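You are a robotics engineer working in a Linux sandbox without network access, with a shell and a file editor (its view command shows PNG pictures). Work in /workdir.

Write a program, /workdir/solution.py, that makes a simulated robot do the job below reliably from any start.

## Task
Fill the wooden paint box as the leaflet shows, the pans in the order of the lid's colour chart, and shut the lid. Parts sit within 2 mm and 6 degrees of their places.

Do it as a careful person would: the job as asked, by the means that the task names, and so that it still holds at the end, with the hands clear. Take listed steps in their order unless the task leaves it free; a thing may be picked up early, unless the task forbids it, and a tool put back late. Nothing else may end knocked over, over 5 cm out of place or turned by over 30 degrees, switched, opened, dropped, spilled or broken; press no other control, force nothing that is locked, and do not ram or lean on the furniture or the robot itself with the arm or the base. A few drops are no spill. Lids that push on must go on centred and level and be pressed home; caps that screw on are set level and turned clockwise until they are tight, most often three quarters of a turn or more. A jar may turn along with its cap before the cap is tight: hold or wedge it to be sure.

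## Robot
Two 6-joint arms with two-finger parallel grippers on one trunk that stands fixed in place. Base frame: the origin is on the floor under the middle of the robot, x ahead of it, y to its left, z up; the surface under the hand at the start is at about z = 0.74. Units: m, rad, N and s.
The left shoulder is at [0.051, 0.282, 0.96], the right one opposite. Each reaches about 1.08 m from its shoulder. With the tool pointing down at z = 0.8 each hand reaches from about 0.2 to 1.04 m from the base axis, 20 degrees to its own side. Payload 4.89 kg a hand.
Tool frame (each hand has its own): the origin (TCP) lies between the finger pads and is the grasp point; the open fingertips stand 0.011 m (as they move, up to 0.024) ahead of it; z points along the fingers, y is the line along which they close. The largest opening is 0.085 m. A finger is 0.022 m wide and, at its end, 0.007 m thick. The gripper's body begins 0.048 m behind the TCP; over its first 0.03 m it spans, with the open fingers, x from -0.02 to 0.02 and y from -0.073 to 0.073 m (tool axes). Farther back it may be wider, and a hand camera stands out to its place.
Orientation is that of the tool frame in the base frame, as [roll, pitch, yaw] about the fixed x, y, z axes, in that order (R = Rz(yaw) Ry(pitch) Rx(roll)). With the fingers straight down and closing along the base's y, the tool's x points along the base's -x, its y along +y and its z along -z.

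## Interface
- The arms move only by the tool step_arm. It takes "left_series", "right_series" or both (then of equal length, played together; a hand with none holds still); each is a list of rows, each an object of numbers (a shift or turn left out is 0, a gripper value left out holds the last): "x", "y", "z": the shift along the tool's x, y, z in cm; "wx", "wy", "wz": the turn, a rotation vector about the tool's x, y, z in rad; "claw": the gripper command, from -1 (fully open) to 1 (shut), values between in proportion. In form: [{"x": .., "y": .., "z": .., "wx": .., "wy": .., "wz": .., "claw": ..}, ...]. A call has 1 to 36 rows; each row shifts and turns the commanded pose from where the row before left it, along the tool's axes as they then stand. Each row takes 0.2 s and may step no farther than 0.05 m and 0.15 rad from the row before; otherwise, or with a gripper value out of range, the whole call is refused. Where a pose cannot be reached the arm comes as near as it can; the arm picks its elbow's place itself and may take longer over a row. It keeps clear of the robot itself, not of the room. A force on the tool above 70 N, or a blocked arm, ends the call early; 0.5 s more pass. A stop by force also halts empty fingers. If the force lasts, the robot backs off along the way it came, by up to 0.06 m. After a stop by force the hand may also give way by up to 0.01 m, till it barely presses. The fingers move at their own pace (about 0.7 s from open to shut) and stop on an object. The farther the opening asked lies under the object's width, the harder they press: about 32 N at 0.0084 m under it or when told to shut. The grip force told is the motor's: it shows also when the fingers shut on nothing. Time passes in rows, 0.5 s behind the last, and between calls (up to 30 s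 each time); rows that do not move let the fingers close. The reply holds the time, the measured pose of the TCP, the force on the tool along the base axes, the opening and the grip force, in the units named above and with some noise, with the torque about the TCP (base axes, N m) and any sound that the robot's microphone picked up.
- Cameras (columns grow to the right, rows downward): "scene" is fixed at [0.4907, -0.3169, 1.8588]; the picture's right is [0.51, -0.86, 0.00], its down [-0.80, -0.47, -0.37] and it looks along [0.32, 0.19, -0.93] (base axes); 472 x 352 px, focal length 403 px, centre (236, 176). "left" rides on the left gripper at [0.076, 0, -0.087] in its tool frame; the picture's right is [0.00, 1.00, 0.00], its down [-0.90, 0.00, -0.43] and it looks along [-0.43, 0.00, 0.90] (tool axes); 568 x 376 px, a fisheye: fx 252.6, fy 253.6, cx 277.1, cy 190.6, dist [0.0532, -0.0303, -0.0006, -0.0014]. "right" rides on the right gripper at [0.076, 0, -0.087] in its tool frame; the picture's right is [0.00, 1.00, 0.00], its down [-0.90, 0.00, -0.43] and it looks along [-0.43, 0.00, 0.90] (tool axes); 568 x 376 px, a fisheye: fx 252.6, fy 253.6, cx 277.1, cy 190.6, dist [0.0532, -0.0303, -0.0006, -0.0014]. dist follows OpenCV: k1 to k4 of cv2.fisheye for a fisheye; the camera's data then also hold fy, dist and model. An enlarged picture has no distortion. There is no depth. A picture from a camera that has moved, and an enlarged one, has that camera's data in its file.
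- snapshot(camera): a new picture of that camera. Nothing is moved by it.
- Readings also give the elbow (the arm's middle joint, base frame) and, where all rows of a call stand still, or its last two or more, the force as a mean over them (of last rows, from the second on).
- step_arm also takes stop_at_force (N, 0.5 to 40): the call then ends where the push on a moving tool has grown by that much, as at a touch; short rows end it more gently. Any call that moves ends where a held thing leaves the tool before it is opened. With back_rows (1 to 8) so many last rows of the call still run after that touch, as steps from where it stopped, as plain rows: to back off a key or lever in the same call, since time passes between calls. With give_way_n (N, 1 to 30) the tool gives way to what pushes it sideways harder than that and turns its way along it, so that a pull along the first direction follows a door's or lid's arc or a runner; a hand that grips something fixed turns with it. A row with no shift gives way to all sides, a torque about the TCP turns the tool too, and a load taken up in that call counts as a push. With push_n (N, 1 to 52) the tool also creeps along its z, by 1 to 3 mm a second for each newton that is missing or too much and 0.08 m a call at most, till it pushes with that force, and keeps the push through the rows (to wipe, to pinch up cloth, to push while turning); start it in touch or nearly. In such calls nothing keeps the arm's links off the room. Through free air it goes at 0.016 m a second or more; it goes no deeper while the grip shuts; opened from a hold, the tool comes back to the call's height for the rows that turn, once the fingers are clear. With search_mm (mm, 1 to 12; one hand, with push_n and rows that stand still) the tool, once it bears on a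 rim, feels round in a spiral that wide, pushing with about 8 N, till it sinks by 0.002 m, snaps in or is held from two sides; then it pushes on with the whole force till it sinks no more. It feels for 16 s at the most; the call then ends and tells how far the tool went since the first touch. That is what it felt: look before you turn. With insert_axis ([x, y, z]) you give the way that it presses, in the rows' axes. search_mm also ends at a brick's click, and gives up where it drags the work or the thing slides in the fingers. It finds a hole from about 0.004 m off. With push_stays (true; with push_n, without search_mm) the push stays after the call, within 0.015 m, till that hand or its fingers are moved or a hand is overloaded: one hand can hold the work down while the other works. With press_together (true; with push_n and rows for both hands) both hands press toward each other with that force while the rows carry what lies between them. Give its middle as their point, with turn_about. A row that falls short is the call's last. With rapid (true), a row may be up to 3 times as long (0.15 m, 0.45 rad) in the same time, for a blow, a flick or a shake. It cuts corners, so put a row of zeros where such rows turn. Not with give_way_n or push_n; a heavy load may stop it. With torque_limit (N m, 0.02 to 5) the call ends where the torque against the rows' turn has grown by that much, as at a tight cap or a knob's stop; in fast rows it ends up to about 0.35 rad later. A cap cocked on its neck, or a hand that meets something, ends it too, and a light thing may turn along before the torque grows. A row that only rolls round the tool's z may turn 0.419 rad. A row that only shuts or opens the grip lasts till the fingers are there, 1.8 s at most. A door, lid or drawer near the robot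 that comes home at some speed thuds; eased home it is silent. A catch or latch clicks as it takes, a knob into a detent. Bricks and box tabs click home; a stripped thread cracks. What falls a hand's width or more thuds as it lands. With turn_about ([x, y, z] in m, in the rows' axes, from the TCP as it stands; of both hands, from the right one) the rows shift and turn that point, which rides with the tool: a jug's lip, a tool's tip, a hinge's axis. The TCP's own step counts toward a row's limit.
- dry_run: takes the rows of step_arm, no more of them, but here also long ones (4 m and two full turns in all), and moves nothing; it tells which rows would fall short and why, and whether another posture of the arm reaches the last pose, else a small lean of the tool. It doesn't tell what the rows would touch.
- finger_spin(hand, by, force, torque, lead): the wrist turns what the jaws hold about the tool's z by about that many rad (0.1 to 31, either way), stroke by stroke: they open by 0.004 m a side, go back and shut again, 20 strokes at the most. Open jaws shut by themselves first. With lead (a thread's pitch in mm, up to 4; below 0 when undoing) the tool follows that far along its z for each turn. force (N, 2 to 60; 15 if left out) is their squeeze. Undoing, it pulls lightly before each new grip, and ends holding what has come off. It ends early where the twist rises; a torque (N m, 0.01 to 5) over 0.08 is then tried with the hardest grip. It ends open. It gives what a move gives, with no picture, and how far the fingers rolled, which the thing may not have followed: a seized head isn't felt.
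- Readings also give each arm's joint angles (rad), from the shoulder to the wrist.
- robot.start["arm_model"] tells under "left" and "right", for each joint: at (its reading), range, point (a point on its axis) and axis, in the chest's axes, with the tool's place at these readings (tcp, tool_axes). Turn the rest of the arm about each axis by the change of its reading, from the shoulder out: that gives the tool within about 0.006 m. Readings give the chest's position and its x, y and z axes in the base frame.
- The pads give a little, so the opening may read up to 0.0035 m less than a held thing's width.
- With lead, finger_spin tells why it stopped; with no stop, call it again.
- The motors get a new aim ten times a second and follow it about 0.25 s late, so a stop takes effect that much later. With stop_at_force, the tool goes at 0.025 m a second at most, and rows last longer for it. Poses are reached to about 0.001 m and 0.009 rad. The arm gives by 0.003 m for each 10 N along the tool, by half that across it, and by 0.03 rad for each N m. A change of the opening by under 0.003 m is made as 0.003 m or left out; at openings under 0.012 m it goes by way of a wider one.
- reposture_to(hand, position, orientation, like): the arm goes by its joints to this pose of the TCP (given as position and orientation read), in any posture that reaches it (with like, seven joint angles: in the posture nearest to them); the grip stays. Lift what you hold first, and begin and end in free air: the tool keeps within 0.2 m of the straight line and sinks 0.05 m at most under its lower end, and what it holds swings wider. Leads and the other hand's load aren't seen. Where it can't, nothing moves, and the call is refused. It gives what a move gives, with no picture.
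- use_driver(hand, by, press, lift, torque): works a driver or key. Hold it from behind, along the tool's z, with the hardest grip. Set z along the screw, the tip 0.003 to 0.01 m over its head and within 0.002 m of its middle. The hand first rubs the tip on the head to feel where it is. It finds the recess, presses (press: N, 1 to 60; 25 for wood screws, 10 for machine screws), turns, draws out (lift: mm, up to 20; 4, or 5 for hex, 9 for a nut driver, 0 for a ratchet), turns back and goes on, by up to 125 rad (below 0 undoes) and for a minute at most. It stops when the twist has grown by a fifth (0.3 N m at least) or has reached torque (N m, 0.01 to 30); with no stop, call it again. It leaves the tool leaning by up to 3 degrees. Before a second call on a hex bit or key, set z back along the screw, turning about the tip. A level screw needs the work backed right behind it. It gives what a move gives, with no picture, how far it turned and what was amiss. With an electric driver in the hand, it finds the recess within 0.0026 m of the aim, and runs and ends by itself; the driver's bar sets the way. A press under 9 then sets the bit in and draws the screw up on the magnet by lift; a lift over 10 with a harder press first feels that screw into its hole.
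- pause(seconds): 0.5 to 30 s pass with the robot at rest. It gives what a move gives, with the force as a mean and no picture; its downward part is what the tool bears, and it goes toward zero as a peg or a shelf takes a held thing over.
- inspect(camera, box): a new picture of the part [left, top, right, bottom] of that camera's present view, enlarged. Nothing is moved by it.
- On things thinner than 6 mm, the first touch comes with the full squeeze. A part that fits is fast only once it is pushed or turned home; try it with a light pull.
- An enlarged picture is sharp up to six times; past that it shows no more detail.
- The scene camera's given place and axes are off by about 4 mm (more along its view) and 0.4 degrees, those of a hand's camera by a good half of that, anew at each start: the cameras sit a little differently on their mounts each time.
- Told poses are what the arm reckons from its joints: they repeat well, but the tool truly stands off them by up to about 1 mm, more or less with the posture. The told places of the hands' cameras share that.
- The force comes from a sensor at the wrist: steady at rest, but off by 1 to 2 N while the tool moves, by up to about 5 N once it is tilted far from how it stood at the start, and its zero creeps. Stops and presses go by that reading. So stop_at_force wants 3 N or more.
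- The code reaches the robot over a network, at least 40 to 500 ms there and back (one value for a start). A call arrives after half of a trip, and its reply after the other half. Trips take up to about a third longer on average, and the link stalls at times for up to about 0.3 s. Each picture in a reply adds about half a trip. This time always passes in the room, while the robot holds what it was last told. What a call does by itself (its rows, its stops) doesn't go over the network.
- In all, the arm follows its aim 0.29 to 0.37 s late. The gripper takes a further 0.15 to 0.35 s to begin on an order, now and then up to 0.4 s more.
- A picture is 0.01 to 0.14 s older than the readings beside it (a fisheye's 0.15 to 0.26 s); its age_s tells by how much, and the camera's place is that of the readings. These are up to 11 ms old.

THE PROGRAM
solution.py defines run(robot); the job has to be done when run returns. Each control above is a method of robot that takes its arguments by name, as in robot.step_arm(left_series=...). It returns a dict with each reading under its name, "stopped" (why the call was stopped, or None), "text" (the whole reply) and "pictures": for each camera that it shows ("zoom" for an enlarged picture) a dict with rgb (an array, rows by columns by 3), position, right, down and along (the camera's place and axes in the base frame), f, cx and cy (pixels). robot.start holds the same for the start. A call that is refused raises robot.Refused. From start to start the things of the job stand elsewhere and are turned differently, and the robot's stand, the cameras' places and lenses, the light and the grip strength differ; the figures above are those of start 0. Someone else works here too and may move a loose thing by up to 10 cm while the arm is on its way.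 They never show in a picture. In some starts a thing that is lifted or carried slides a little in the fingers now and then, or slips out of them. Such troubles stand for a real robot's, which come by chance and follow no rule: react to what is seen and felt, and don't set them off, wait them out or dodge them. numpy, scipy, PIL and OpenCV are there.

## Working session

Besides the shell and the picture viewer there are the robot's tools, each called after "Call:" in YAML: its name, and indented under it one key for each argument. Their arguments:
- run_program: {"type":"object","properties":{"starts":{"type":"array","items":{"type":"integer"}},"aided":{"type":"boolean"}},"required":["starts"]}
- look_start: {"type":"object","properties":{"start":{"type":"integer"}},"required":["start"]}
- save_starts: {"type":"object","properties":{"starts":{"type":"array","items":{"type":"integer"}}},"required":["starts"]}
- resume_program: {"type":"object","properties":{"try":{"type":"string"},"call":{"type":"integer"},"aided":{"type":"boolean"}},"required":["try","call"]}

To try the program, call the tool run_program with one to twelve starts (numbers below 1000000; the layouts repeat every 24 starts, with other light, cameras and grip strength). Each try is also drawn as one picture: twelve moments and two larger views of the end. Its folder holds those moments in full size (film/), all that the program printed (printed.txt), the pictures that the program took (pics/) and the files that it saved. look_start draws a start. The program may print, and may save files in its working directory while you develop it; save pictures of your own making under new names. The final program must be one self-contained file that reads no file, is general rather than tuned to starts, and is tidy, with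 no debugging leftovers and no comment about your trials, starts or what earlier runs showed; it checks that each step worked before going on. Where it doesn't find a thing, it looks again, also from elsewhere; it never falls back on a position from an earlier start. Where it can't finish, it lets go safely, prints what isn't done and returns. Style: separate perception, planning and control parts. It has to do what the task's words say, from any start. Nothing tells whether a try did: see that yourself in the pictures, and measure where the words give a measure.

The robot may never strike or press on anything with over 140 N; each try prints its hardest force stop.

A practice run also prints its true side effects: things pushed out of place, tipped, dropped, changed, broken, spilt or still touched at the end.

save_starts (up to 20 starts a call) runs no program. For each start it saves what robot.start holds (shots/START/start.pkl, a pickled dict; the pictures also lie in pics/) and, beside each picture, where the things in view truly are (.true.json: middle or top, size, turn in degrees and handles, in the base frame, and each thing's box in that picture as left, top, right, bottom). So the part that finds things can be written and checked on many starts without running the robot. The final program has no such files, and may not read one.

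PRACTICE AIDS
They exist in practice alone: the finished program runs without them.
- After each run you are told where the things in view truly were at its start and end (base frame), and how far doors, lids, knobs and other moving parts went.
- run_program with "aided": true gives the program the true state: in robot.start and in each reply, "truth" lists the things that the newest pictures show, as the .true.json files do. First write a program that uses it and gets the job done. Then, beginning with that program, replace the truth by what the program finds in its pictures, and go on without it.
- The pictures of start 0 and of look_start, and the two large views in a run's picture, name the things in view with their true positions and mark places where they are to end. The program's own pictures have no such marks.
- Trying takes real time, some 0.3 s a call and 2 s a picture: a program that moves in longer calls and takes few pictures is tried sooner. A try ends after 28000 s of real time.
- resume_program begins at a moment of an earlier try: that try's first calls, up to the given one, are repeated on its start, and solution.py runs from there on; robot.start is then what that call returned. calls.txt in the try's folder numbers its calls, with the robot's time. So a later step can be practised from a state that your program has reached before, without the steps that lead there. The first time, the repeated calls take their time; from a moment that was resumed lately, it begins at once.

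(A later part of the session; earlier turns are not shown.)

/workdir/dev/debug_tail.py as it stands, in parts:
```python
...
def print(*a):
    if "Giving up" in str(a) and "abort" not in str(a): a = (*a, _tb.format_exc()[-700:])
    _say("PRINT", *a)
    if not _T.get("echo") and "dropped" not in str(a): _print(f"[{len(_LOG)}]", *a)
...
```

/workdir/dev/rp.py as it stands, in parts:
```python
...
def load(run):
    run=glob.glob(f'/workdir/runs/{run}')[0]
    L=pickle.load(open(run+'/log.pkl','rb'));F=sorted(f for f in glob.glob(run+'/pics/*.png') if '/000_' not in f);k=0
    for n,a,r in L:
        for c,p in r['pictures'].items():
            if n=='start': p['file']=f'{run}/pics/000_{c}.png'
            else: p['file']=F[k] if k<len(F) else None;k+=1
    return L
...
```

```bash
cd /workdir; ls runs/021_start1015 runs/021_start1015/pics | head -120; cat runs/021_start1015/printed.txt; wc -l runs/021_start1015/calls.txt; head -c 3000 runs/021_start1015/calls.txt
```

```text
runs/021_start1015:
calls.txt
film
film.png
pics
printed.txt
solution.py

runs/021_start1015/pics:
000_left.json
000_left.png
000_right.json
000_right.png
000_scene.json
000_scene.png
004_zoom.json
004_zoom.png
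005_left.json
005_left.png
007_left.json
007_left.png
010_left.json
010_left.png
012_left.json
012_left.png
015_left.json
015_left.png
017_left.json
017_left.png
021_zoom.json
021_zoom.png
022_right.json
022_right.png
025_right.json
025_right.png
027_right.json
027_right.png
030_right.json
030_right.png
032_right.json
032_right.png
035_right.json
035_right.png
039_zoom.json
039_zoom.png
047_zoom.json
047_zoom.png
049_right.json
049_right.png
060_zoom.json
060_zoom.png
067_zoom.json
067_zoom.png
073_zoom.json
073_zoom.png
077_zoom.json
077_zoom.png
085_zoom.json
085_zoom.png
092_zoom.json
092_zoom.png
101_left.json
101_left.png
103_zoom.json
103_zoom.png
121_left.json
121_left.png
124_zoom.json
124_zoom.png
131_zoom.json
131_zoom.png
137_zoom.json
137_zoom.png
140_zoom.json
140_zoom.png
147_zoom.json
147_zoom.png
153_zoom.json
153_zoom.png
156_zoom.json
156_zoom.png
163_zoom.json
163_zoom.png
169_zoom.json
169_zoom.png
172_zoom.json
172_zoom.png
179_zoom.json
179_zoom.png
185_zoom.json
185_zoom.png
187_zoom.json
187_zoom.png
193_zoom.json
193_zoom.png
199_zoom.json
199_zoom.png
202_zoom.json
202_zoom.png
209_zoom.json
209_zoom.png
214_zoom.json
214_zoom.png
217_zoom.json
217_zoom.png
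224_zoom.json
224_zoom.png
229_zoom.json
229_zoom.png
231_zoom.json
231_zoom.png
238_zoom.json
238_zoom.png
243_zoom.json
243_zoom.png
247_zoom.json
247_zoom.png
253_zoom.json
253_zoom.png
258_zoom.json
Trying again: the box isn't where it was.
The box is filled and shut.
263 runs/021_start1015/calls.txt
1 3.2 s step_arm
2 5.2 s step_arm
3 5.4 s inspect
4 5.9 s snapshot
5 8.4 s step_arm
6 8.6 s snapshot
7 10.9 s step_arm
8 11.2 s snapshot
9 14.1 s step_arm
10 14.4 s snapshot
11 16.7 s step_arm
12 17.0 s snapshot
13 19.6 s step_arm
14 19.9 s snapshot
15 23.5 s step_arm
16 25.9 s step_arm
17 26.1 s inspect
18 26.5 s snapshot
19 29.0 s step_arm
20 29.3 s snapshot
21 31.6 s step_arm
22 31.9 s snapshot
23 34.8 s step_arm
24 35.0 s snapshot
25 37.1 s step_arm
26 37.5 s snapshot
27 40.0 s step_arm
28 40.2 s snapshot
29 43.4 s step_arm
30 74.6 s step_arm
31 74.9 s inspect
32 77.1 s step_arm
33 79.5 s step_arm
34 81.6 s step_arm
35 84.0 s step_arm
36 89.2 s step_arm
37 89.5 s inspect
38 91.8 s step_arm
39 92.1 s snapshot
40 93.8 s step_arm
41 96.8 s step_arm
42 99.9 s step_arm
43 101.5 s step_arm
44 103.4 s step_arm
45 108.0 s step_arm
46 111.6 s step_arm
47 111.9 s inspect
48 114.1 s step_arm
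49 116.5 s step_arm
50 118.7 s step_arm
51 121.1 s step_arm
52 123.9 s step_arm
53 124.2 s inspect
54 126.4 s step_arm
55 129.1 s step_arm
56 130.7 s step_arm
57 132.6 s step_arm
58 132.8 s inspect
59 137.2 s step_arm
60 141.2 s step_arm
61 141.5 s inspect
62 143.7 s step_arm
63 146.0 s step_arm
64 147.6 s step_arm
65 150.0 s step_arm
66 155.7 s step_arm
67 155.9 s inspect
68 158.4 s step_arm
69 160.9 s step_arm
70 167.8 s step_arm
71 169.7 s step_arm
72 171.7 s step_arm
73 171.9 s inspect
74 181.4 s step_arm
75 185.2 s step_arm
76 187.1 s step_arm
77 194.8 s step_arm
78 197.3 s step_arm
79 200.1 s pause
80 200.4 s snapshot
81 204.8 s step_arm
82 205.1 s inspect
83 207.4 s step_arm
84 209.8 s step_arm
85 211.9 s step_arm
86 214.4 s step_arm
87 220.3 s step_arm
88 223.9 s step_arm
89 225.5 s step_arm
90 227.4 s step_arm
91 233.5 s step_arm
92 235.4 s step_arm
93 242.9 s step_arm
94 245.4 s step_arm
95 248.2 s pause
96 248.4 s snapshot
97 252.7 s step_arm
98 257.1 s step_arm
99 257.5 s inspect
100 259.7 s step_arm
101 262.0 s step_arm
102 263.6 s step_arm
103 266.0 s step_arm
104 270.0 s step_arm
105 270.3 s inspect
106 272.8 s step_arm
107 275.6 s step_arm
108 277.9 s step_arm
109 279.9 s step_arm
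110 280.2 s inspect
111 286.0 s step_arm
112 291.3 s step_arm
113 291.5 s inspect
114 293.9 s step_arm
115 296.2 s step_arm
116 298.7 s step_arm
117 301.0 s step_arm
118 308.7 s step_arm
119 308.9 s inspect
120 311.4 s step_arm
121 314.2 s step_arm
122 315.7 s step_arm
123 317.6 s step_arm
124 317.9 s inspect
125 323.0 s step_arm
126 327.2 s step_arm
127 327.4 s inspect
128 329.7 s step_arm
129 332.0 s step_arm
130 334.5 s step_arm
131 336.9 s step_arm
132 342.9 s step_arm
133 343.2 s inspect
134 345.7 s step_arm
135 348.5 s step_arm
136 350.0 s step_arm
137 351.9 s step_arm
138 352.2 s inspect
139 357.7 s step_arm
140 363.6 s step_arm
141 363.9 s inspect
142 366.1 s step_arm
143 368.4 s step_arm
144 369.9 s step_arm
145 372.3 s step_arm
146 380.8 s step_arm
147 381.2 s inspect
148 383.5 s step_arm
149 386.2 s step_arm
150 387.8 s step_arm
151 389.7 s step_arm
152 390.1 s i
```

```bash
cd /workdir; cat src/f_job.py
```

```text
# ----------------------------------------------------------------------------
# The job
# ----------------------------------------------------------------------------

class Job:
    TRIES = 24
    SQUEEZE = 9 * MM
    WELL_SEATED, STILL_SEATED = 1.7 * MM, 3 * MM

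    def __init__(self, robot):
        self.robot, self.rig = robot, Rig(robot)
        self.world = None
        self.unseen = None
        self.held = None
        self.shut = False

    def do(self):
        self.persist(self.survey)
        for part in self.world.parts:
            self.persist(self.bring_out, part)
        for _ in range(3):
            for part in self.world.parts:
                self.persist(self.put_in, part)
            self.persist(self.check_box)
            if all(part.seated for part in self.world.parts):
                return self.persist(self.shut_lid)
        raise Defeat("the parts don't stay in their wells")

    def persist(self, step, *arguments):
        """Repeats a step until it tells that it is done."""
        for _ in range(self.TRIES):
            try:
                self.let_go()
                if step(*arguments):
                    return
            except Setback as setback:
                print(f"Trying again: {setback}.")
        raise Defeat("a step failed time and again")

    def withdraw(self):
        """Takes the hands clear; what is still held is first lowered onto whatever is below."""
        arm = self.rig.arm
        if self.held:
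            arm.feel([shift(z=TABLE - place(arm.tool)[2]) @ arm.tool], 4)
            self.release(None)
        if self.world:
            self.rig.park(self.world)

    def undone(self):
        if self.world is None or not self.world.parts:
            return ["the box isn't filled", "the lid isn't shut"]
        return ([f"the {part.name} isn't in its place" for part in self.world.parts if not part.seated]
                + ([] if self.shut else ["the lid isn't shut"]))

    # --- Finding things ---

    def sweep(self, leaflet):
        """Views of the whole table from above."""
        views = []
        self.rig.glide("right", parked("right"))
        for side in SIDES:
            for tool in survey_poses(side, leaflet):
                self.rig.glide(side, tool)
                self.rig.arm.calibrate()
                views.append(self.rig.arm.look())
            self.rig.glide(side, parked(side))
        return views

    def survey(self):
        first = [View(picture, camera_pose(picture), white_balance(picture))
                 for picture in self.robot.start["pictures"].values()]
        views = self.sweep(find_leaflet(first))
        leaflet, box = find_leaflet(first + views), find_box(views)
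        if leaflet is None or box is None:
            raise Setback("the box or the leaflet doesn't show")
        world = self.world = World(*table_borders(first + views), leaflet, box)
        paints = read_chart(first + views, box, world.lid) or self.read_chart()
        wells = [(f"{paint} pan", PAN, well) for paint, well in zip(paints, PAN_WELLS)]
        wells += [(kind.name, kind, well) for kind, well in OTHER_WELLS.items()]
        behind_lid = apply(box, [0, 0.16, 0])
        world.parts = [Part(name, kind, shift(*well, kind.size[2] / 2 - kind.well_depth), behind_lid)
                       for name, kind, well in wells]
        self.unseen = table_cells(world)
        self.take_in(views)
        return True

    def read_chart(self):
        lid = lid_pose(self.world.box, self.world.lid)
        view = self.look_at(apply(lid, patch(0.09, 0.06, -2 * MM)), -lid[:3, 2])
        paints = view and read_chart([view], self.world.box, self.world.lid)
        self.rig.park(self.world)
        if not paints:
            raise Setback("the colour chart can't be read")
        return paints

    def look_at(self, points, facing=Z):
        """A view of these points; None if no hand gets to see them."""
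        arm = self.rig.go_to_any(self.world, plan_looks(self.world, points, self.rig.tools(), facing), WIDE_OPEN)
        return arm and arm.look()

    def take_in(self, views):
        """Notes the loose parts that show in the views, and what of the table these cover."""
        sightings = []
        for view in views:
            sightings += find_parts(view, self.world)
            self.unseen = overlooked(view, self.world, self.unseen)
        self.world.note(distinct(sightings))

    def lose(self, part, where):
        part.pose, part.seated, part.last_seen = None, False, where
        self.unseen = table_cells(self.world)

    def look_around(self, part, near):
        """Looks at a place from three sides; tells whether a part shows there, however it lies."""
        spot = np.r_[near[:2], BOX_TOP] + patch(0.01, 0.01)
        ways = heading(self.rig.arm.tool) + np.array([0, 120, 240]) * DEG
        views = [self.look_at(spot, unit(np.array([np.cos(way), np.sin(way), 1.4]))) for way in ways]
        sighting = find_fallen([view for view in views if view], self.world, part, near)
        if sighting:
            part.kind, part.pose = sighting.kind, sighting.pose
            part.seated = part.sits(inverse(self.world.box) @ part.pose, self.WELL_SEATED)
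        return sighting is not None

    def make_out(self, part, view):
        """Tells whether a part shows in a view, or on a closer look at something in it."""
        self.take_in([view])
        return part.pose is not None or any(self.look_around(part, near)
                                            for near in likely_places(view, self.world, part)[:2])

    def find_nearby(self, part):
        """Tells whether a part shows about where it was. One that was missed twice may lean on something."""
        if len(part.misses) < 2:
            view = self.look_at(np.r_[part.last_seen[:2], BOX_TOP] + patch(0.01, 0.01))
            if view and self.make_out(part, view):
                return True
        return self.look_around(part, part.last_seen)

    def find_on_table(self, part):
        """Looks from one place after another, outward from where the part was, and behind the lid."""
        for radius, lid in ((0.15, self.world.lid), (0.15, LID_UPRIGHT), (2, LID_OPEN), (2, LID_UPRIGHT)):
            cells = self.unseen[length(self.unseen - part.last_seen) < radius]
            if len(cells):
                self.swing_lid(lid)
            while len(cells):
                cell = cells[length(cells - part.last_seen).argmin()]
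                cells = cells[length(cells - cell) > 0.025]
                view = self.look_at(cell + patch(0.02, 0.02))
                if view and self.make_out(part, view):
                    return True
                cells = overlooked(view, self.world, cells) if view else cells
        return False

    def find_on_box(self, part):
        self.swing_lid(LID_OPEN)
        return any(self.look_around(part, apply(self.world.box, [x, y, 0]))
                   for x in (-0.09, 0, 0.09) for y in (-0.05, 0.05))

    def search(self, part):
        for _ in range(2):
            if self.find_nearby(part) or self.find_on_table(part) or self.find_on_box(part):
                return
            self.lose(part, part.last_seen)
        raise Defeat(f"the {part.name} is nowhere to be seen")

    def measure_box(self, views, blockers=()):
        """The box's exact pose as these views have it."""
        box = fit_box(views, self.world, blockers)
        if box is None:
            self.search_box()
            raise Setback("the box isn't where it was")
        self.world.box = shift(*place(box)[:2], BOX_TOP) @ turn(heading(box) * Z)
        return box

    def search_box(self):
        """Draws the hand back step by step until the box shows."""
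        arm = self.rig.arm
        contents = [part_block(part.kind, part.seat) for part in self.world.parts if part.seated]
        for _ in range(3):
            arm.move([arm.tool @ shift(z=-0.05)], most_shift=0.015)
            box = find_box([arm.look()], contents)
            if box is not None:
                self.world.box = box
                return

    # --- Moving parts ---

    def bring_out(self, part):
        """Sees to it that a part lies where it can be taken while the lid is wide open."""
        if part.seated or part.pose is not None and lid_for(self.world, part) == LID_OPEN:
            return True
        self.advance(part)
        return False

    def put_in(self, part):
        if not part.seated:
            self.advance(part)
        return part.seated

    def advance(self, part):
        """Takes a part into its well, or to a place from which it can go there."""
        if part.pose is None:
            self.search(part)
            return
        lid = lid_for(self.world, part)
        if lid is None:
            self.drag_out(part)
            return
        self.swing_lid(lid)
        transfer = self.aim(part)
        self.pick(part, transfer)
        if transfer.spot is None:
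            self.seat(part, transfer.seat)
        else:
            self.set_down(transfer.spot)
        part.misses.clear()

    def drag_out(self, part):
        """Draws a part that the fingers can't get round into the open, with their tips on top of it."""
        drag, where = plan_drag(self.world, part), place(part.pose)
        if drag is None:
            self.lose(part, where)
            raise Setback(f"no hand gets at the {part.name}")
        side, tool, move = drag
        arm = self.rig.go(self.world, side, approach(tool)[0], 0)
        self.lose(part, where + move)
        arm.move([tool @ shift(z=-0.01)], most_shift=0.012)
        arm.feel([tool @ shift(z=3 * MM)], 4, most_shift=MM)
        pressed = shift(z=-1.5 * MM) @ arm.tool
        arm.feel([pressed, shift(*move) @ pressed], 15, most_shift=2 * MM)
        arm.move(approach(arm.tool)[:1], most_shift=0.012)

    def aim(self, part):
        """Brings a hand above a part and looks where exactly it lies; tells how to take it."""
        for _ in range(4):
            before, transfer = part.pose, plan_transfer(self.world, part)
            if transfer is None:
                raise Setback(f"no hand gets at the {part.name}")
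            side, grasp = transfer[:2]
            part.misses.append((side, before @ grasp.tool))
            arm = self.rig.go(self.world, side, approach(before @ grasp.tool)[0], grasp.opening)
            part.pose = find_again(arm.look_at(part.kind), self.world, part)
            if part.pose is None:
                self.lose(part, place(before))
                raise Setback(f"the {part.name} isn't where it was")
            change = inverse(before) @ part.pose
            if (length(place(change)) < 8 * MM and abs(heading(change)) < 10 * DEG
                    and Space(self.world, side, part).just_allows(approach(part.pose @ grasp.tool), grasp.opening)):
                return transfer
            part.misses.pop()
        raise Setback(f"the {part.name} doesn't keep its place")

    def pick(self, part, transfer):
        arm, grasp, pose = self.rig.arm, transfer.grasp, part.pose
        tool, eye = pose @ grasp.tool, place(arm.tool @ arm.mount)
        arm.move([approach(tool)[0], tool @ shift(z=-0.02)], most_shift=0.015)
        if arm.feel([tool @ shift(z=-0.017), tool], 5) and length(place(arm.tool) - place(tool)) > 2 * MM:
            arm.move(approach(tool)[:1])
            self.lose(part, place(pose))
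            raise Setback(f"the fingers met something at the {part.name}")
        least_width = grasp.width if transfer.spot is None else min(part.kind.size[:2])
        arm.grip(least_width - self.SQUEEZE)
        if not least_width - 5 * MM < arm.width < grasp.width + 3 * MM:
            arm.grip(grasp.opening)
            arm.move(approach(tool)[:1])
            raise Setback(f"the fingers didn't get the {part.name}")
        way_out = lift(tool, part.kind, pose)
        part.kind, grasp = as_put_down(part.kind, grasp)
        part.pose, self.held = None, Hold(part, grasp, pose, eye, arm.tool)
        arm.move(way_out, most_shift=0.015)

    def carry(self, target):
        """Carries the held part to above its target."""
        part, grasp = self.held[:2]
        hover = descent(target @ grasp.tool, part.kind.size[2])[0]
        load = part_block(part.kind, inverse(grasp.tool))
        return self.rig.go(self.world, self.rig.arm.side, hover, grasp.width, load)

    def release(self, pose):
        part, self.held, arm = self.held.part, None, self.rig.arm
        arm.grip(release_opening(arm.width + MM))
        part.pose = pose
        arm.move([shift(z=part.kind.size[2] + HOVER) @ arm.tool], most_shift=0.012)

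    def set_down(self, spot):
        arm, tool = self.carry(spot), spot @ self.held.grasp.tool
        hover = arm.tool
        arm.feel([shift(z=0.02) @ tool, shift(z=-0.5 * MM) @ tool], 4, most_shift=3 * MM)
        if place(arm.tool)[2] > place(tool)[2] + 0.011:
            arm.move([hover])
            self.take_in([arm.look()])
            raise Setback("something lies where the part was to go")
        self.release(spot)

    def insert(self, seat):
        """Lowers the held part from above its well into it, which may drag the box; tells whether it went in."""
        arm, kind = self.rig.arm, self.held.part.kind
        views, hover = arm.look_at(kind), arm.tool
        box = self.measure_box(views, [part_block(kind, hover @ self.held.in_hand()).grown(2 * MM)])
        held = fit_held(views, kind, self.held.in_hand(place(box)[2] - BOX_TOP))
        if held is None:
            raise Setback(f"the {self.held.part.name} doesn't show between the fingers")
        home, mouth = (box @ shift(z=up) @ seat @ inverse(held) for up in (0, kind.well_depth))
        home = shift(z=max(place(box)[2] + 0.5 * MM - lowest_point(home, arm.width), -0.5 * MM)) @ home
        arm.move([shift(z=0.012) @ mouth, shift(z=4 * MM) @ mouth], most_shift=8 * MM)
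        arm.feel([shift(z=3 * MM) @ mouth, home], 8, most_shift=2 * MM)
        if kind is not BRUSH and place(arm.tool)[2] > place(home)[2] + 1.6 * MM:
            arm.wiggle_down()
        x, y, above = place(arm.tool) - place(home)
        if above < 2.5 * MM:
            self.world.box = shift(x, y) @ self.world.box
            return True
        arm.move([shift(z=0.01) @ arm.tool, shift(z=3 * MM) @ hover], most_shift=0.012)
        return False

    def seat(self, part, seat):
        arm = self.carry(self.world.box @ seat)
        if not any(self.insert(seat) for _ in range(2)):
            raise Setback(f"the {part.name} doesn't go into its well")
        self.release(self.world.box @ seat)
        views = arm.look_at(part.kind)
        pose = fit_seated(views, self.world, self.measure_box(views), part)
        part.seated = part.sits(pose, self.WELL_SEATED)
        if pose is None:
            self.lose(part, place(part.pose))
        if not part.seated:
            raise Setback(f"the {part.name} doesn't sit well")

    def let_go(self):
        """Puts down on the table what the hand still holds."""
        if self.held is None:
            return
        (part, grasp), arm = self.held[:2], self.rig.arm
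        arm.grip(0)
        if arm.width < 5 * MM:
            self.held = None
            return self.lose(part, arm.shortly_before())
        spot = plan_spot(self.world, part, arm.side, grasp, arm.tool @ inverse(grasp.tool))
        if spot is None:
            raise Setback(f"there is no room to put the {part.name} down")
        self.set_down(spot)

    # --- The box and its lid ---

    def check_box(self):
        """Looks whether every part still sits in its well."""
        view = self.look_at(apply(self.world.box, patch(0.11, 0.07, 0.01)))
        if view is None:
            raise Setback("no hand gets a look into the box")
        box = self.measure_box([view])
        for part in self.world.parts:
            if not part.sits(fit_seated([view], self.world, box, part), self.STILL_SEATED):
                self.lose(part, place(box @ part.seat))
        return True

    def lead_lid(self, goal):
        """Leads the lid by its free edge, held loosely between the fingers."""
        swing = next(plan_swings(self.world, goal), None)
        if swing is None:
            raise Setback("no hand gets at the lid")
        arm = self.rig.go(self.world, swing.side, swing.tools[0], swing.widths[0])
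        arm.move([swing.tools[0], swing.tools[1] @ shift(z=-0.03)], most_shift=0.015)
        blocked = arm.feel(swing.tools[1:-1], 10, swing.widths[1:-1], 8 * MM)
        arm.move([arm.tool @ shift(z=-STAND_OFF)], most_shift=8 * MM)
        self.robot.pause(seconds=2)
        angle = lid_angle(arm.look(), self.world.box, self.world.lid if blocked else goal)
        self.world.lid = goal if angle is None else angle
        if blocked:
            raise Setback("the lid doesn't give way")

    def swing_lid(self, goal):
        if abs(self.world.lid - goal) > 5 * DEG:
            self.lead_lid(goal)
        if abs(self.world.lid - goal) > 5 * DEG:
            raise Setback("the lid doesn't stand as it should")

    def shut_lid(self):
        self.swing_lid(0)
        top = apply(self.world.box, [0, -0.06, 2 * LID.half[2]])
        arm = self.rig.go_to_any(self.world, plan_presses(self.world, top, self.rig.tools()), 0)
        if arm is None:
            raise Setback("no hand gets at the lid")
        above = arm.tool
        gap = lowest_point(above, 0) - top[2]
        arm.feel([shift(z=-gap - 4 * MM) @ above], 6, most_shift=2 * MM)
        self.shut = lowest_point(arm.tool, 0) < top[2] + 2.5 * MM
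        arm.move([above])
        return self.shut


def run(robot):
    """Does the job. Whatever ends it, the hands let go and come clear, and what isn't done is told."""
    job = Job(robot)
    for step in (job.do, job.withdraw):
        try:
            step()
        except Exception as trouble:
            print(f"Giving up: {trouble} ({type(trouble).__name__}).")
    print("Not done: " + "; ".join(job.undone()) + "." if job.undone() else "The box is filled and shut.")
```

View /workdir/runs/021_start1015/film.png

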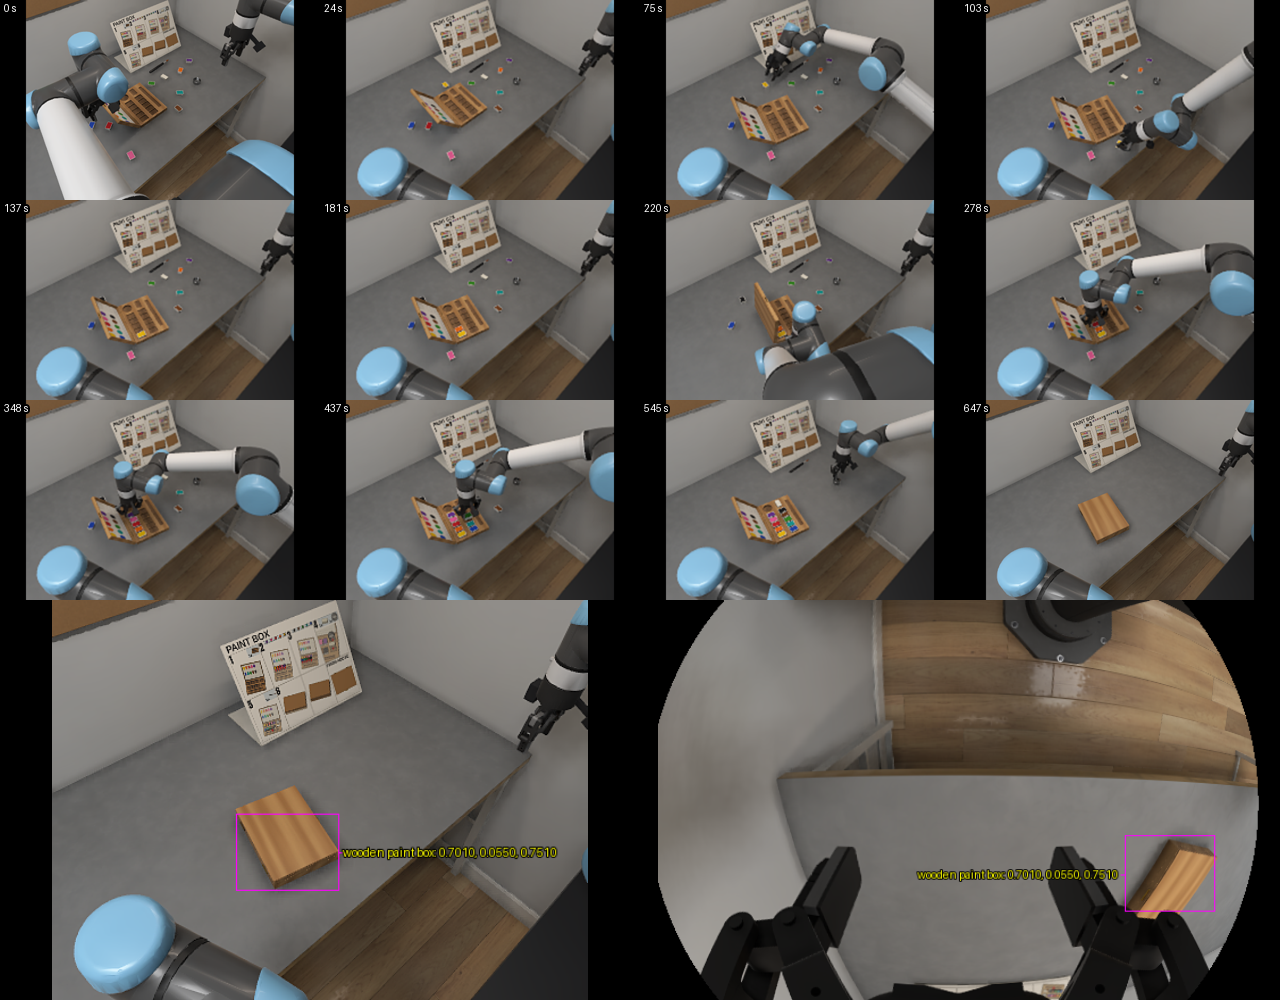

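```bash
cd /workdir; cat dev/mont.py; ls runs/021_start1015/film; ls runs/021_start1015/pics/*.png | tr '\n' ' ' | sed 's#runs/021_start1015/pics/##g'
```

```text
import cv2,numpy as np,sys
def mont(ims,cols,scale=1):
    ims=[cv2.resize(i,None,fx=scale,fy=scale,interpolation=cv2.INTER_CUBIC) if scale!=1 else i for i in ims]
    h=max(i.shape[0] for i in ims);w=max(i.shape[1] for i in ims)
    rows=(len(ims)+cols-1)//cols
    o=np.zeros((rows*h,cols*w,3),np.uint8)
    for k,i in enumerate(ims):
        if i.ndim==2:i=np.dstack([i]*3)
        o[k//cols*h:k//cols*h+i.shape[0],k%cols*w:k%cols*w+i.shape[1]]=i
    return o
if __name__=='__main__':
    out,cols,sc=sys.argv[1],int(sys.argv[2]),float(sys.argv[3])
    cv2.imwrite(out,mont([cv2.imread(f) for f in sys.argv[4:]],cols,sc))
00_0s.png
01_24s.png
02_75s.png
03_103s.png
04_137s.png
05_181s.png
06_220s.png
07_278s.png
08_348s.png
09_437s.png
10_545s.png
11_647s.png
000_left.png 000_right.png 000_scene.png 004_zoom.png 005_left.png 007_left.png 010_left.png 012_left.png 015_left.png 017_left.png 021_zoom.png 022_right.png 025_right.png 027_right.png 030_right.png 032_right.png 035_right.png 039_zoom.png 047_zoom.png 049_right.png 060_zoom.png 067_zoom.png 073_zoom.png 077_zoom.png 085_zoom.png 092_zoom.png 101_left.png 103_zoom.png 121_left.png 124_zoom.png 131_zoom.png 137_zoom.png 140_zoom.png 147_zoom.png 153_zoom.png 156_zoom.png 163_zoom.png 169_zoom.png 172_zoom.png 179_zoom.png 185_zoom.png 187_zoom.png 193_zoom.png 199_zoom.png 202_zoom.png 209_zoom.png 214_zoom.png 217_zoom.png 224_zoom.png 229_zoom.png 231_zoom.png 238_zoom.png 243_zoom.png 247_zoom.png 253_zoom.png 258_zoom.png 261_zoom.png 267_zoom.png 272_zoom.png 275_zoom.png 276_zoom.png 282_zoom.png 283_zoom.png 288_zoom.png 289_zoom.png 291_right.png 300_left.png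 
```

```bash
cd /workdir; python dev/mont.py /tmp/m1.png 2 1.1 runs/021_start1015/film/01_24s.png runs/021_start1015/film/02_75s.png runs/021_start1015/pics/035_right.png runs/021_start1015/pics/049_right.png; python - <<'E'
import json
for n in ['022_right','025_right','027_right','030_right','032_right','035_right','039_zoom','047_zoom','049_right']:
    d=json.load(open(f'/workdir/runs/021_start1015/pics/{n}.json'))
    print(n,d.get('position'),d.get('along'))
E
```

```text
022_right [0.505, -0.4198, 1.0765] [0.4301, -0.0019, -0.9028]
025_right [0.6756, -0.4208, 1.0682] [0.522, 0.0031, -0.853]
027_right [0.7798, -0.4216, 1.0451] [0.7114, -0.0013, -0.7028]
030_right [0.7789, -0.18, 1.0433] [0.7195, -0.0029, -0.6945]
032_right [0.6769, -0.1799, 1.0687] [0.5148, -0.0038, -0.8573]
035_right [0.5047, -0.1809, 1.0753] [0.433, 0.0022, -0.9014]
039_zoom [0.9326, -0.1609, 0.8343] [0.0566, 0.8657, -0.4973]
047_zoom [0.5649, 0.0562, 0.844] [0.8691, -0.0089, -0.4946]
049_right [0.5365, 0.0569, 0.8845] [0.869, -0.0084, -0.4946]
```

View /tmp/m1.png

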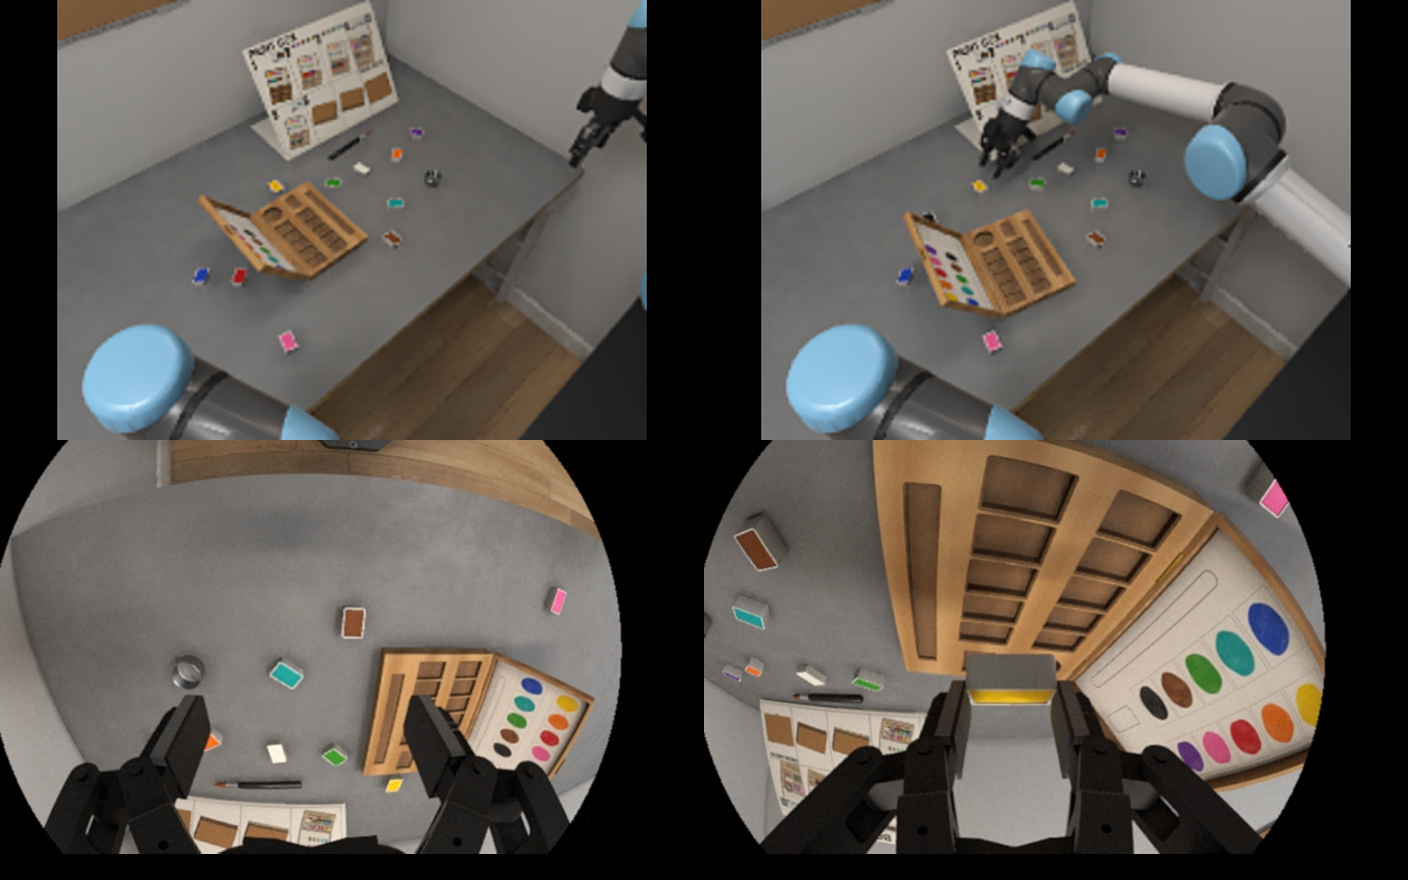

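```bash
cd /workdir; cat src/e_control.py
```

```text
# ----------------------------------------------------------------------------
# Control
# ----------------------------------------------------------------------------

class Setback(Exception):
    """A step didn't work out; it may be tried again."""


class Defeat(Exception):
    """The job can't be finished."""


class Arm:
    """One arm with its gripper and its camera."""

    CLOSE_UP, FINGERS = [170, 80, 390, 300], [140, 110, 420, 340]
    BOTH_ENDS = [180, 0, 380, 200], [180, 160, 380, 360]
    MOST_ROWS, MOST_SHIFT, MOST_TURN = 36, 0.045, 0.145

    def __init__(self, robot, side):
        self.robot, self.side = robot, side
        model, picture = robot.start["arm_model"][side], robot.start["pictures"][side]
        axes = Rotation.from_matrix(np.transpose(model["tool_axes"])).as_matrix()
        tool = frame(axes, robot.start[f"{side}_position"])
        self.mount = self.told_mount = inverse(tool) @ camera_pose(picture)
        self.balance = white_balance(picture)
        self.read(robot.start)
        self.path = self.tool[None]

    def read(self, reply):
        axes = Rotation.from_euler("xyz", reply[f"{self.side}_orientation"]).as_matrix()
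        self.tool = frame(axes, reply[f"{self.side}_position"])
        self.width = reply[f"{self.side}_width"]
        self.force = np.array(reply[f"{self.side}_contact_force"])

    def play(self, rows, **options):
        """Plays rows; tells why they were stopped, or None."""
        for first in range(0, len(rows), self.MOST_ROWS):
            try:
                reply = self.robot.step_arm(**{f"{self.side}_series": rows[first:first + self.MOST_ROWS]}, **options)
            except self.robot.Refused as refusal:
                raise Setback(f"a move was refused: {refusal}") from refusal
            self.read(reply)
            if "left the tool" in (reply["stopped"] or ""):
                raise Setback("a part slipped out of the fingers")
            if reply["stopped"]:
                return reply["stopped"]
        return None

    @staticmethod
    def claw(width):
        return {} if width is None else {"claw": float(np.clip(1 - 2 * width / WIDE_OPEN, -1, 1))}

    def rows(self, tools, widths, most_shift):
        """The rows that lead through the poses and then let the arm come to rest."""
        rows = []
        for start, end, width in zip([self.tool, *tools], tools, itertools.chain(widths, itertools.repeat(None))):
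            way = inverse(start) @ end
            count = int(max(length(place(way)) / most_shift, length(turn_vector(way)) / self.MOST_TURN)) + 1
            rotation = turn_vector(way) / count
            for i in range(count):
                step = np.r_[100 * apply(turn(-i * rotation), place(way) / count), rotation]
                rows.append(dict(zip(("x", "y", "z", "wx", "wy", "wz"), step.tolist()), **self.claw(width)))
        return rows + [{"x": 0.0}] * 2

    def move(self, tools, widths=(), most_shift=MOST_SHIFT):
        """Moves through free air."""
        self.path = np.array([self.tool, *tools])
        stopped = self.play(self.rows(tools, widths, most_shift))
        if stopped:
            raise Setback(f"the {self.side} arm was stopped: {stopped}")

    def feel(self, tools, force, widths=(), most_shift=5 * MM):
        """Moves slowly until it meets this force; tells whether it did."""
        self.path = np.array([self.tool, *tools])
        return bool(self.play(self.rows(tools, widths, most_shift), stop_at_force=force))

    def wiggle_down(self):
        """Feels round for the hole on whose rim the held part bears, and pushes it in."""
        self.play([{"x": 0.0}] * 3, push_n=10, search_mm=3, insert_axis=(-self.tool[2, :3]).tolist())

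    def shortly_before(self):
        """Where the tool was when what stopped it happened: the arm runs on for about two rows."""
        nearest = np.abs(self.path - self.tool).sum(axis=(1, 2)).argmin()
        return place(self.path[max(nearest - 2, 0)])

    def grip(self, width):
        self.play([self.claw(width)])

    def look(self, box=None):
        if box is None:
            picture = self.robot.snapshot(camera=self.side)["pictures"][self.side]
        else:
            picture = self.robot.inspect(camera=self.side, box=box)["pictures"]["zoom"]
        self.tool = frame((camera_pose(picture) @ inverse(self.told_mount))[:3, :3], place(self.tool))
        hand = [block.grown(0.7 * MM).moved(self.tool) for block in hand_blocks(self.width)[:-1]]
        return View(picture, self.tool @ self.mount, self.balance, self.tool, hand)

    def look_at(self, kind):
        """Enlarged views that take in a part of this kind at the fingertips."""
        return [self.look(box) for box in (self.BOTH_ENDS if kind is BRUSH else [self.CLOSE_UP])]

    def calibrate(self):
        """Finds how the camera sits on its mount, unless that is known by now."""
        if self.mount is self.told_mount:
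            mount = calibrated_mount(self.look(self.FINGERS), self.width)
            self.mount = self.mount if mount is None else mount


class Rig:
    """Both arms; one works while the other is parked."""

    def __init__(self, robot):
        self.arms = {side: Arm(robot, side) for side in SIDES}
        self.arm = self.arms["left"]

    def tools(self):
        return {side: arm.tool for side, arm in self.arms.items()}

    def glide(self, side, goal):
        """Moves an arm straight to a pose, high above everything."""
        self.arm = self.arms[side]
        self.arm.move(between(stance(side, self.arm.tool), stance(side, goal), 0.04, 0.14), [WIDE_OPEN])

    def go(self, world, side, goal, width, load=None):
        """Moves an arm to a pose by a clear way; empty fingers open or shut to the width meanwhile."""
        if side != self.arm.side:
            self.park(world)
            self.arm = self.arms[side]
        route = Space(world, side).route(self.arm.tool, goal, width, load)
        if route is None:
            raise Setback(f"the {side} arm has no clear way")
        self.arm.move(route, [] if load else [width])
        return self.arm

    def go_to_any(self, world, choices, width):
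        """Moves an arm to the first of the choices that it has a way to; None if there is none."""
        for side, tool in itertools.islice(choices, 5):
            if Space(world, side).route(self.arms[side].tool, tool, width) is not None:
                return self.go(world, side, tool, width)
        return None

    def park(self, world):
        if length(place(self.arm.tool) - place(parked(self.arm.side))) > 0.02:
            self.go(world, self.arm.side, parked(self.arm.side), self.arm.width)
```

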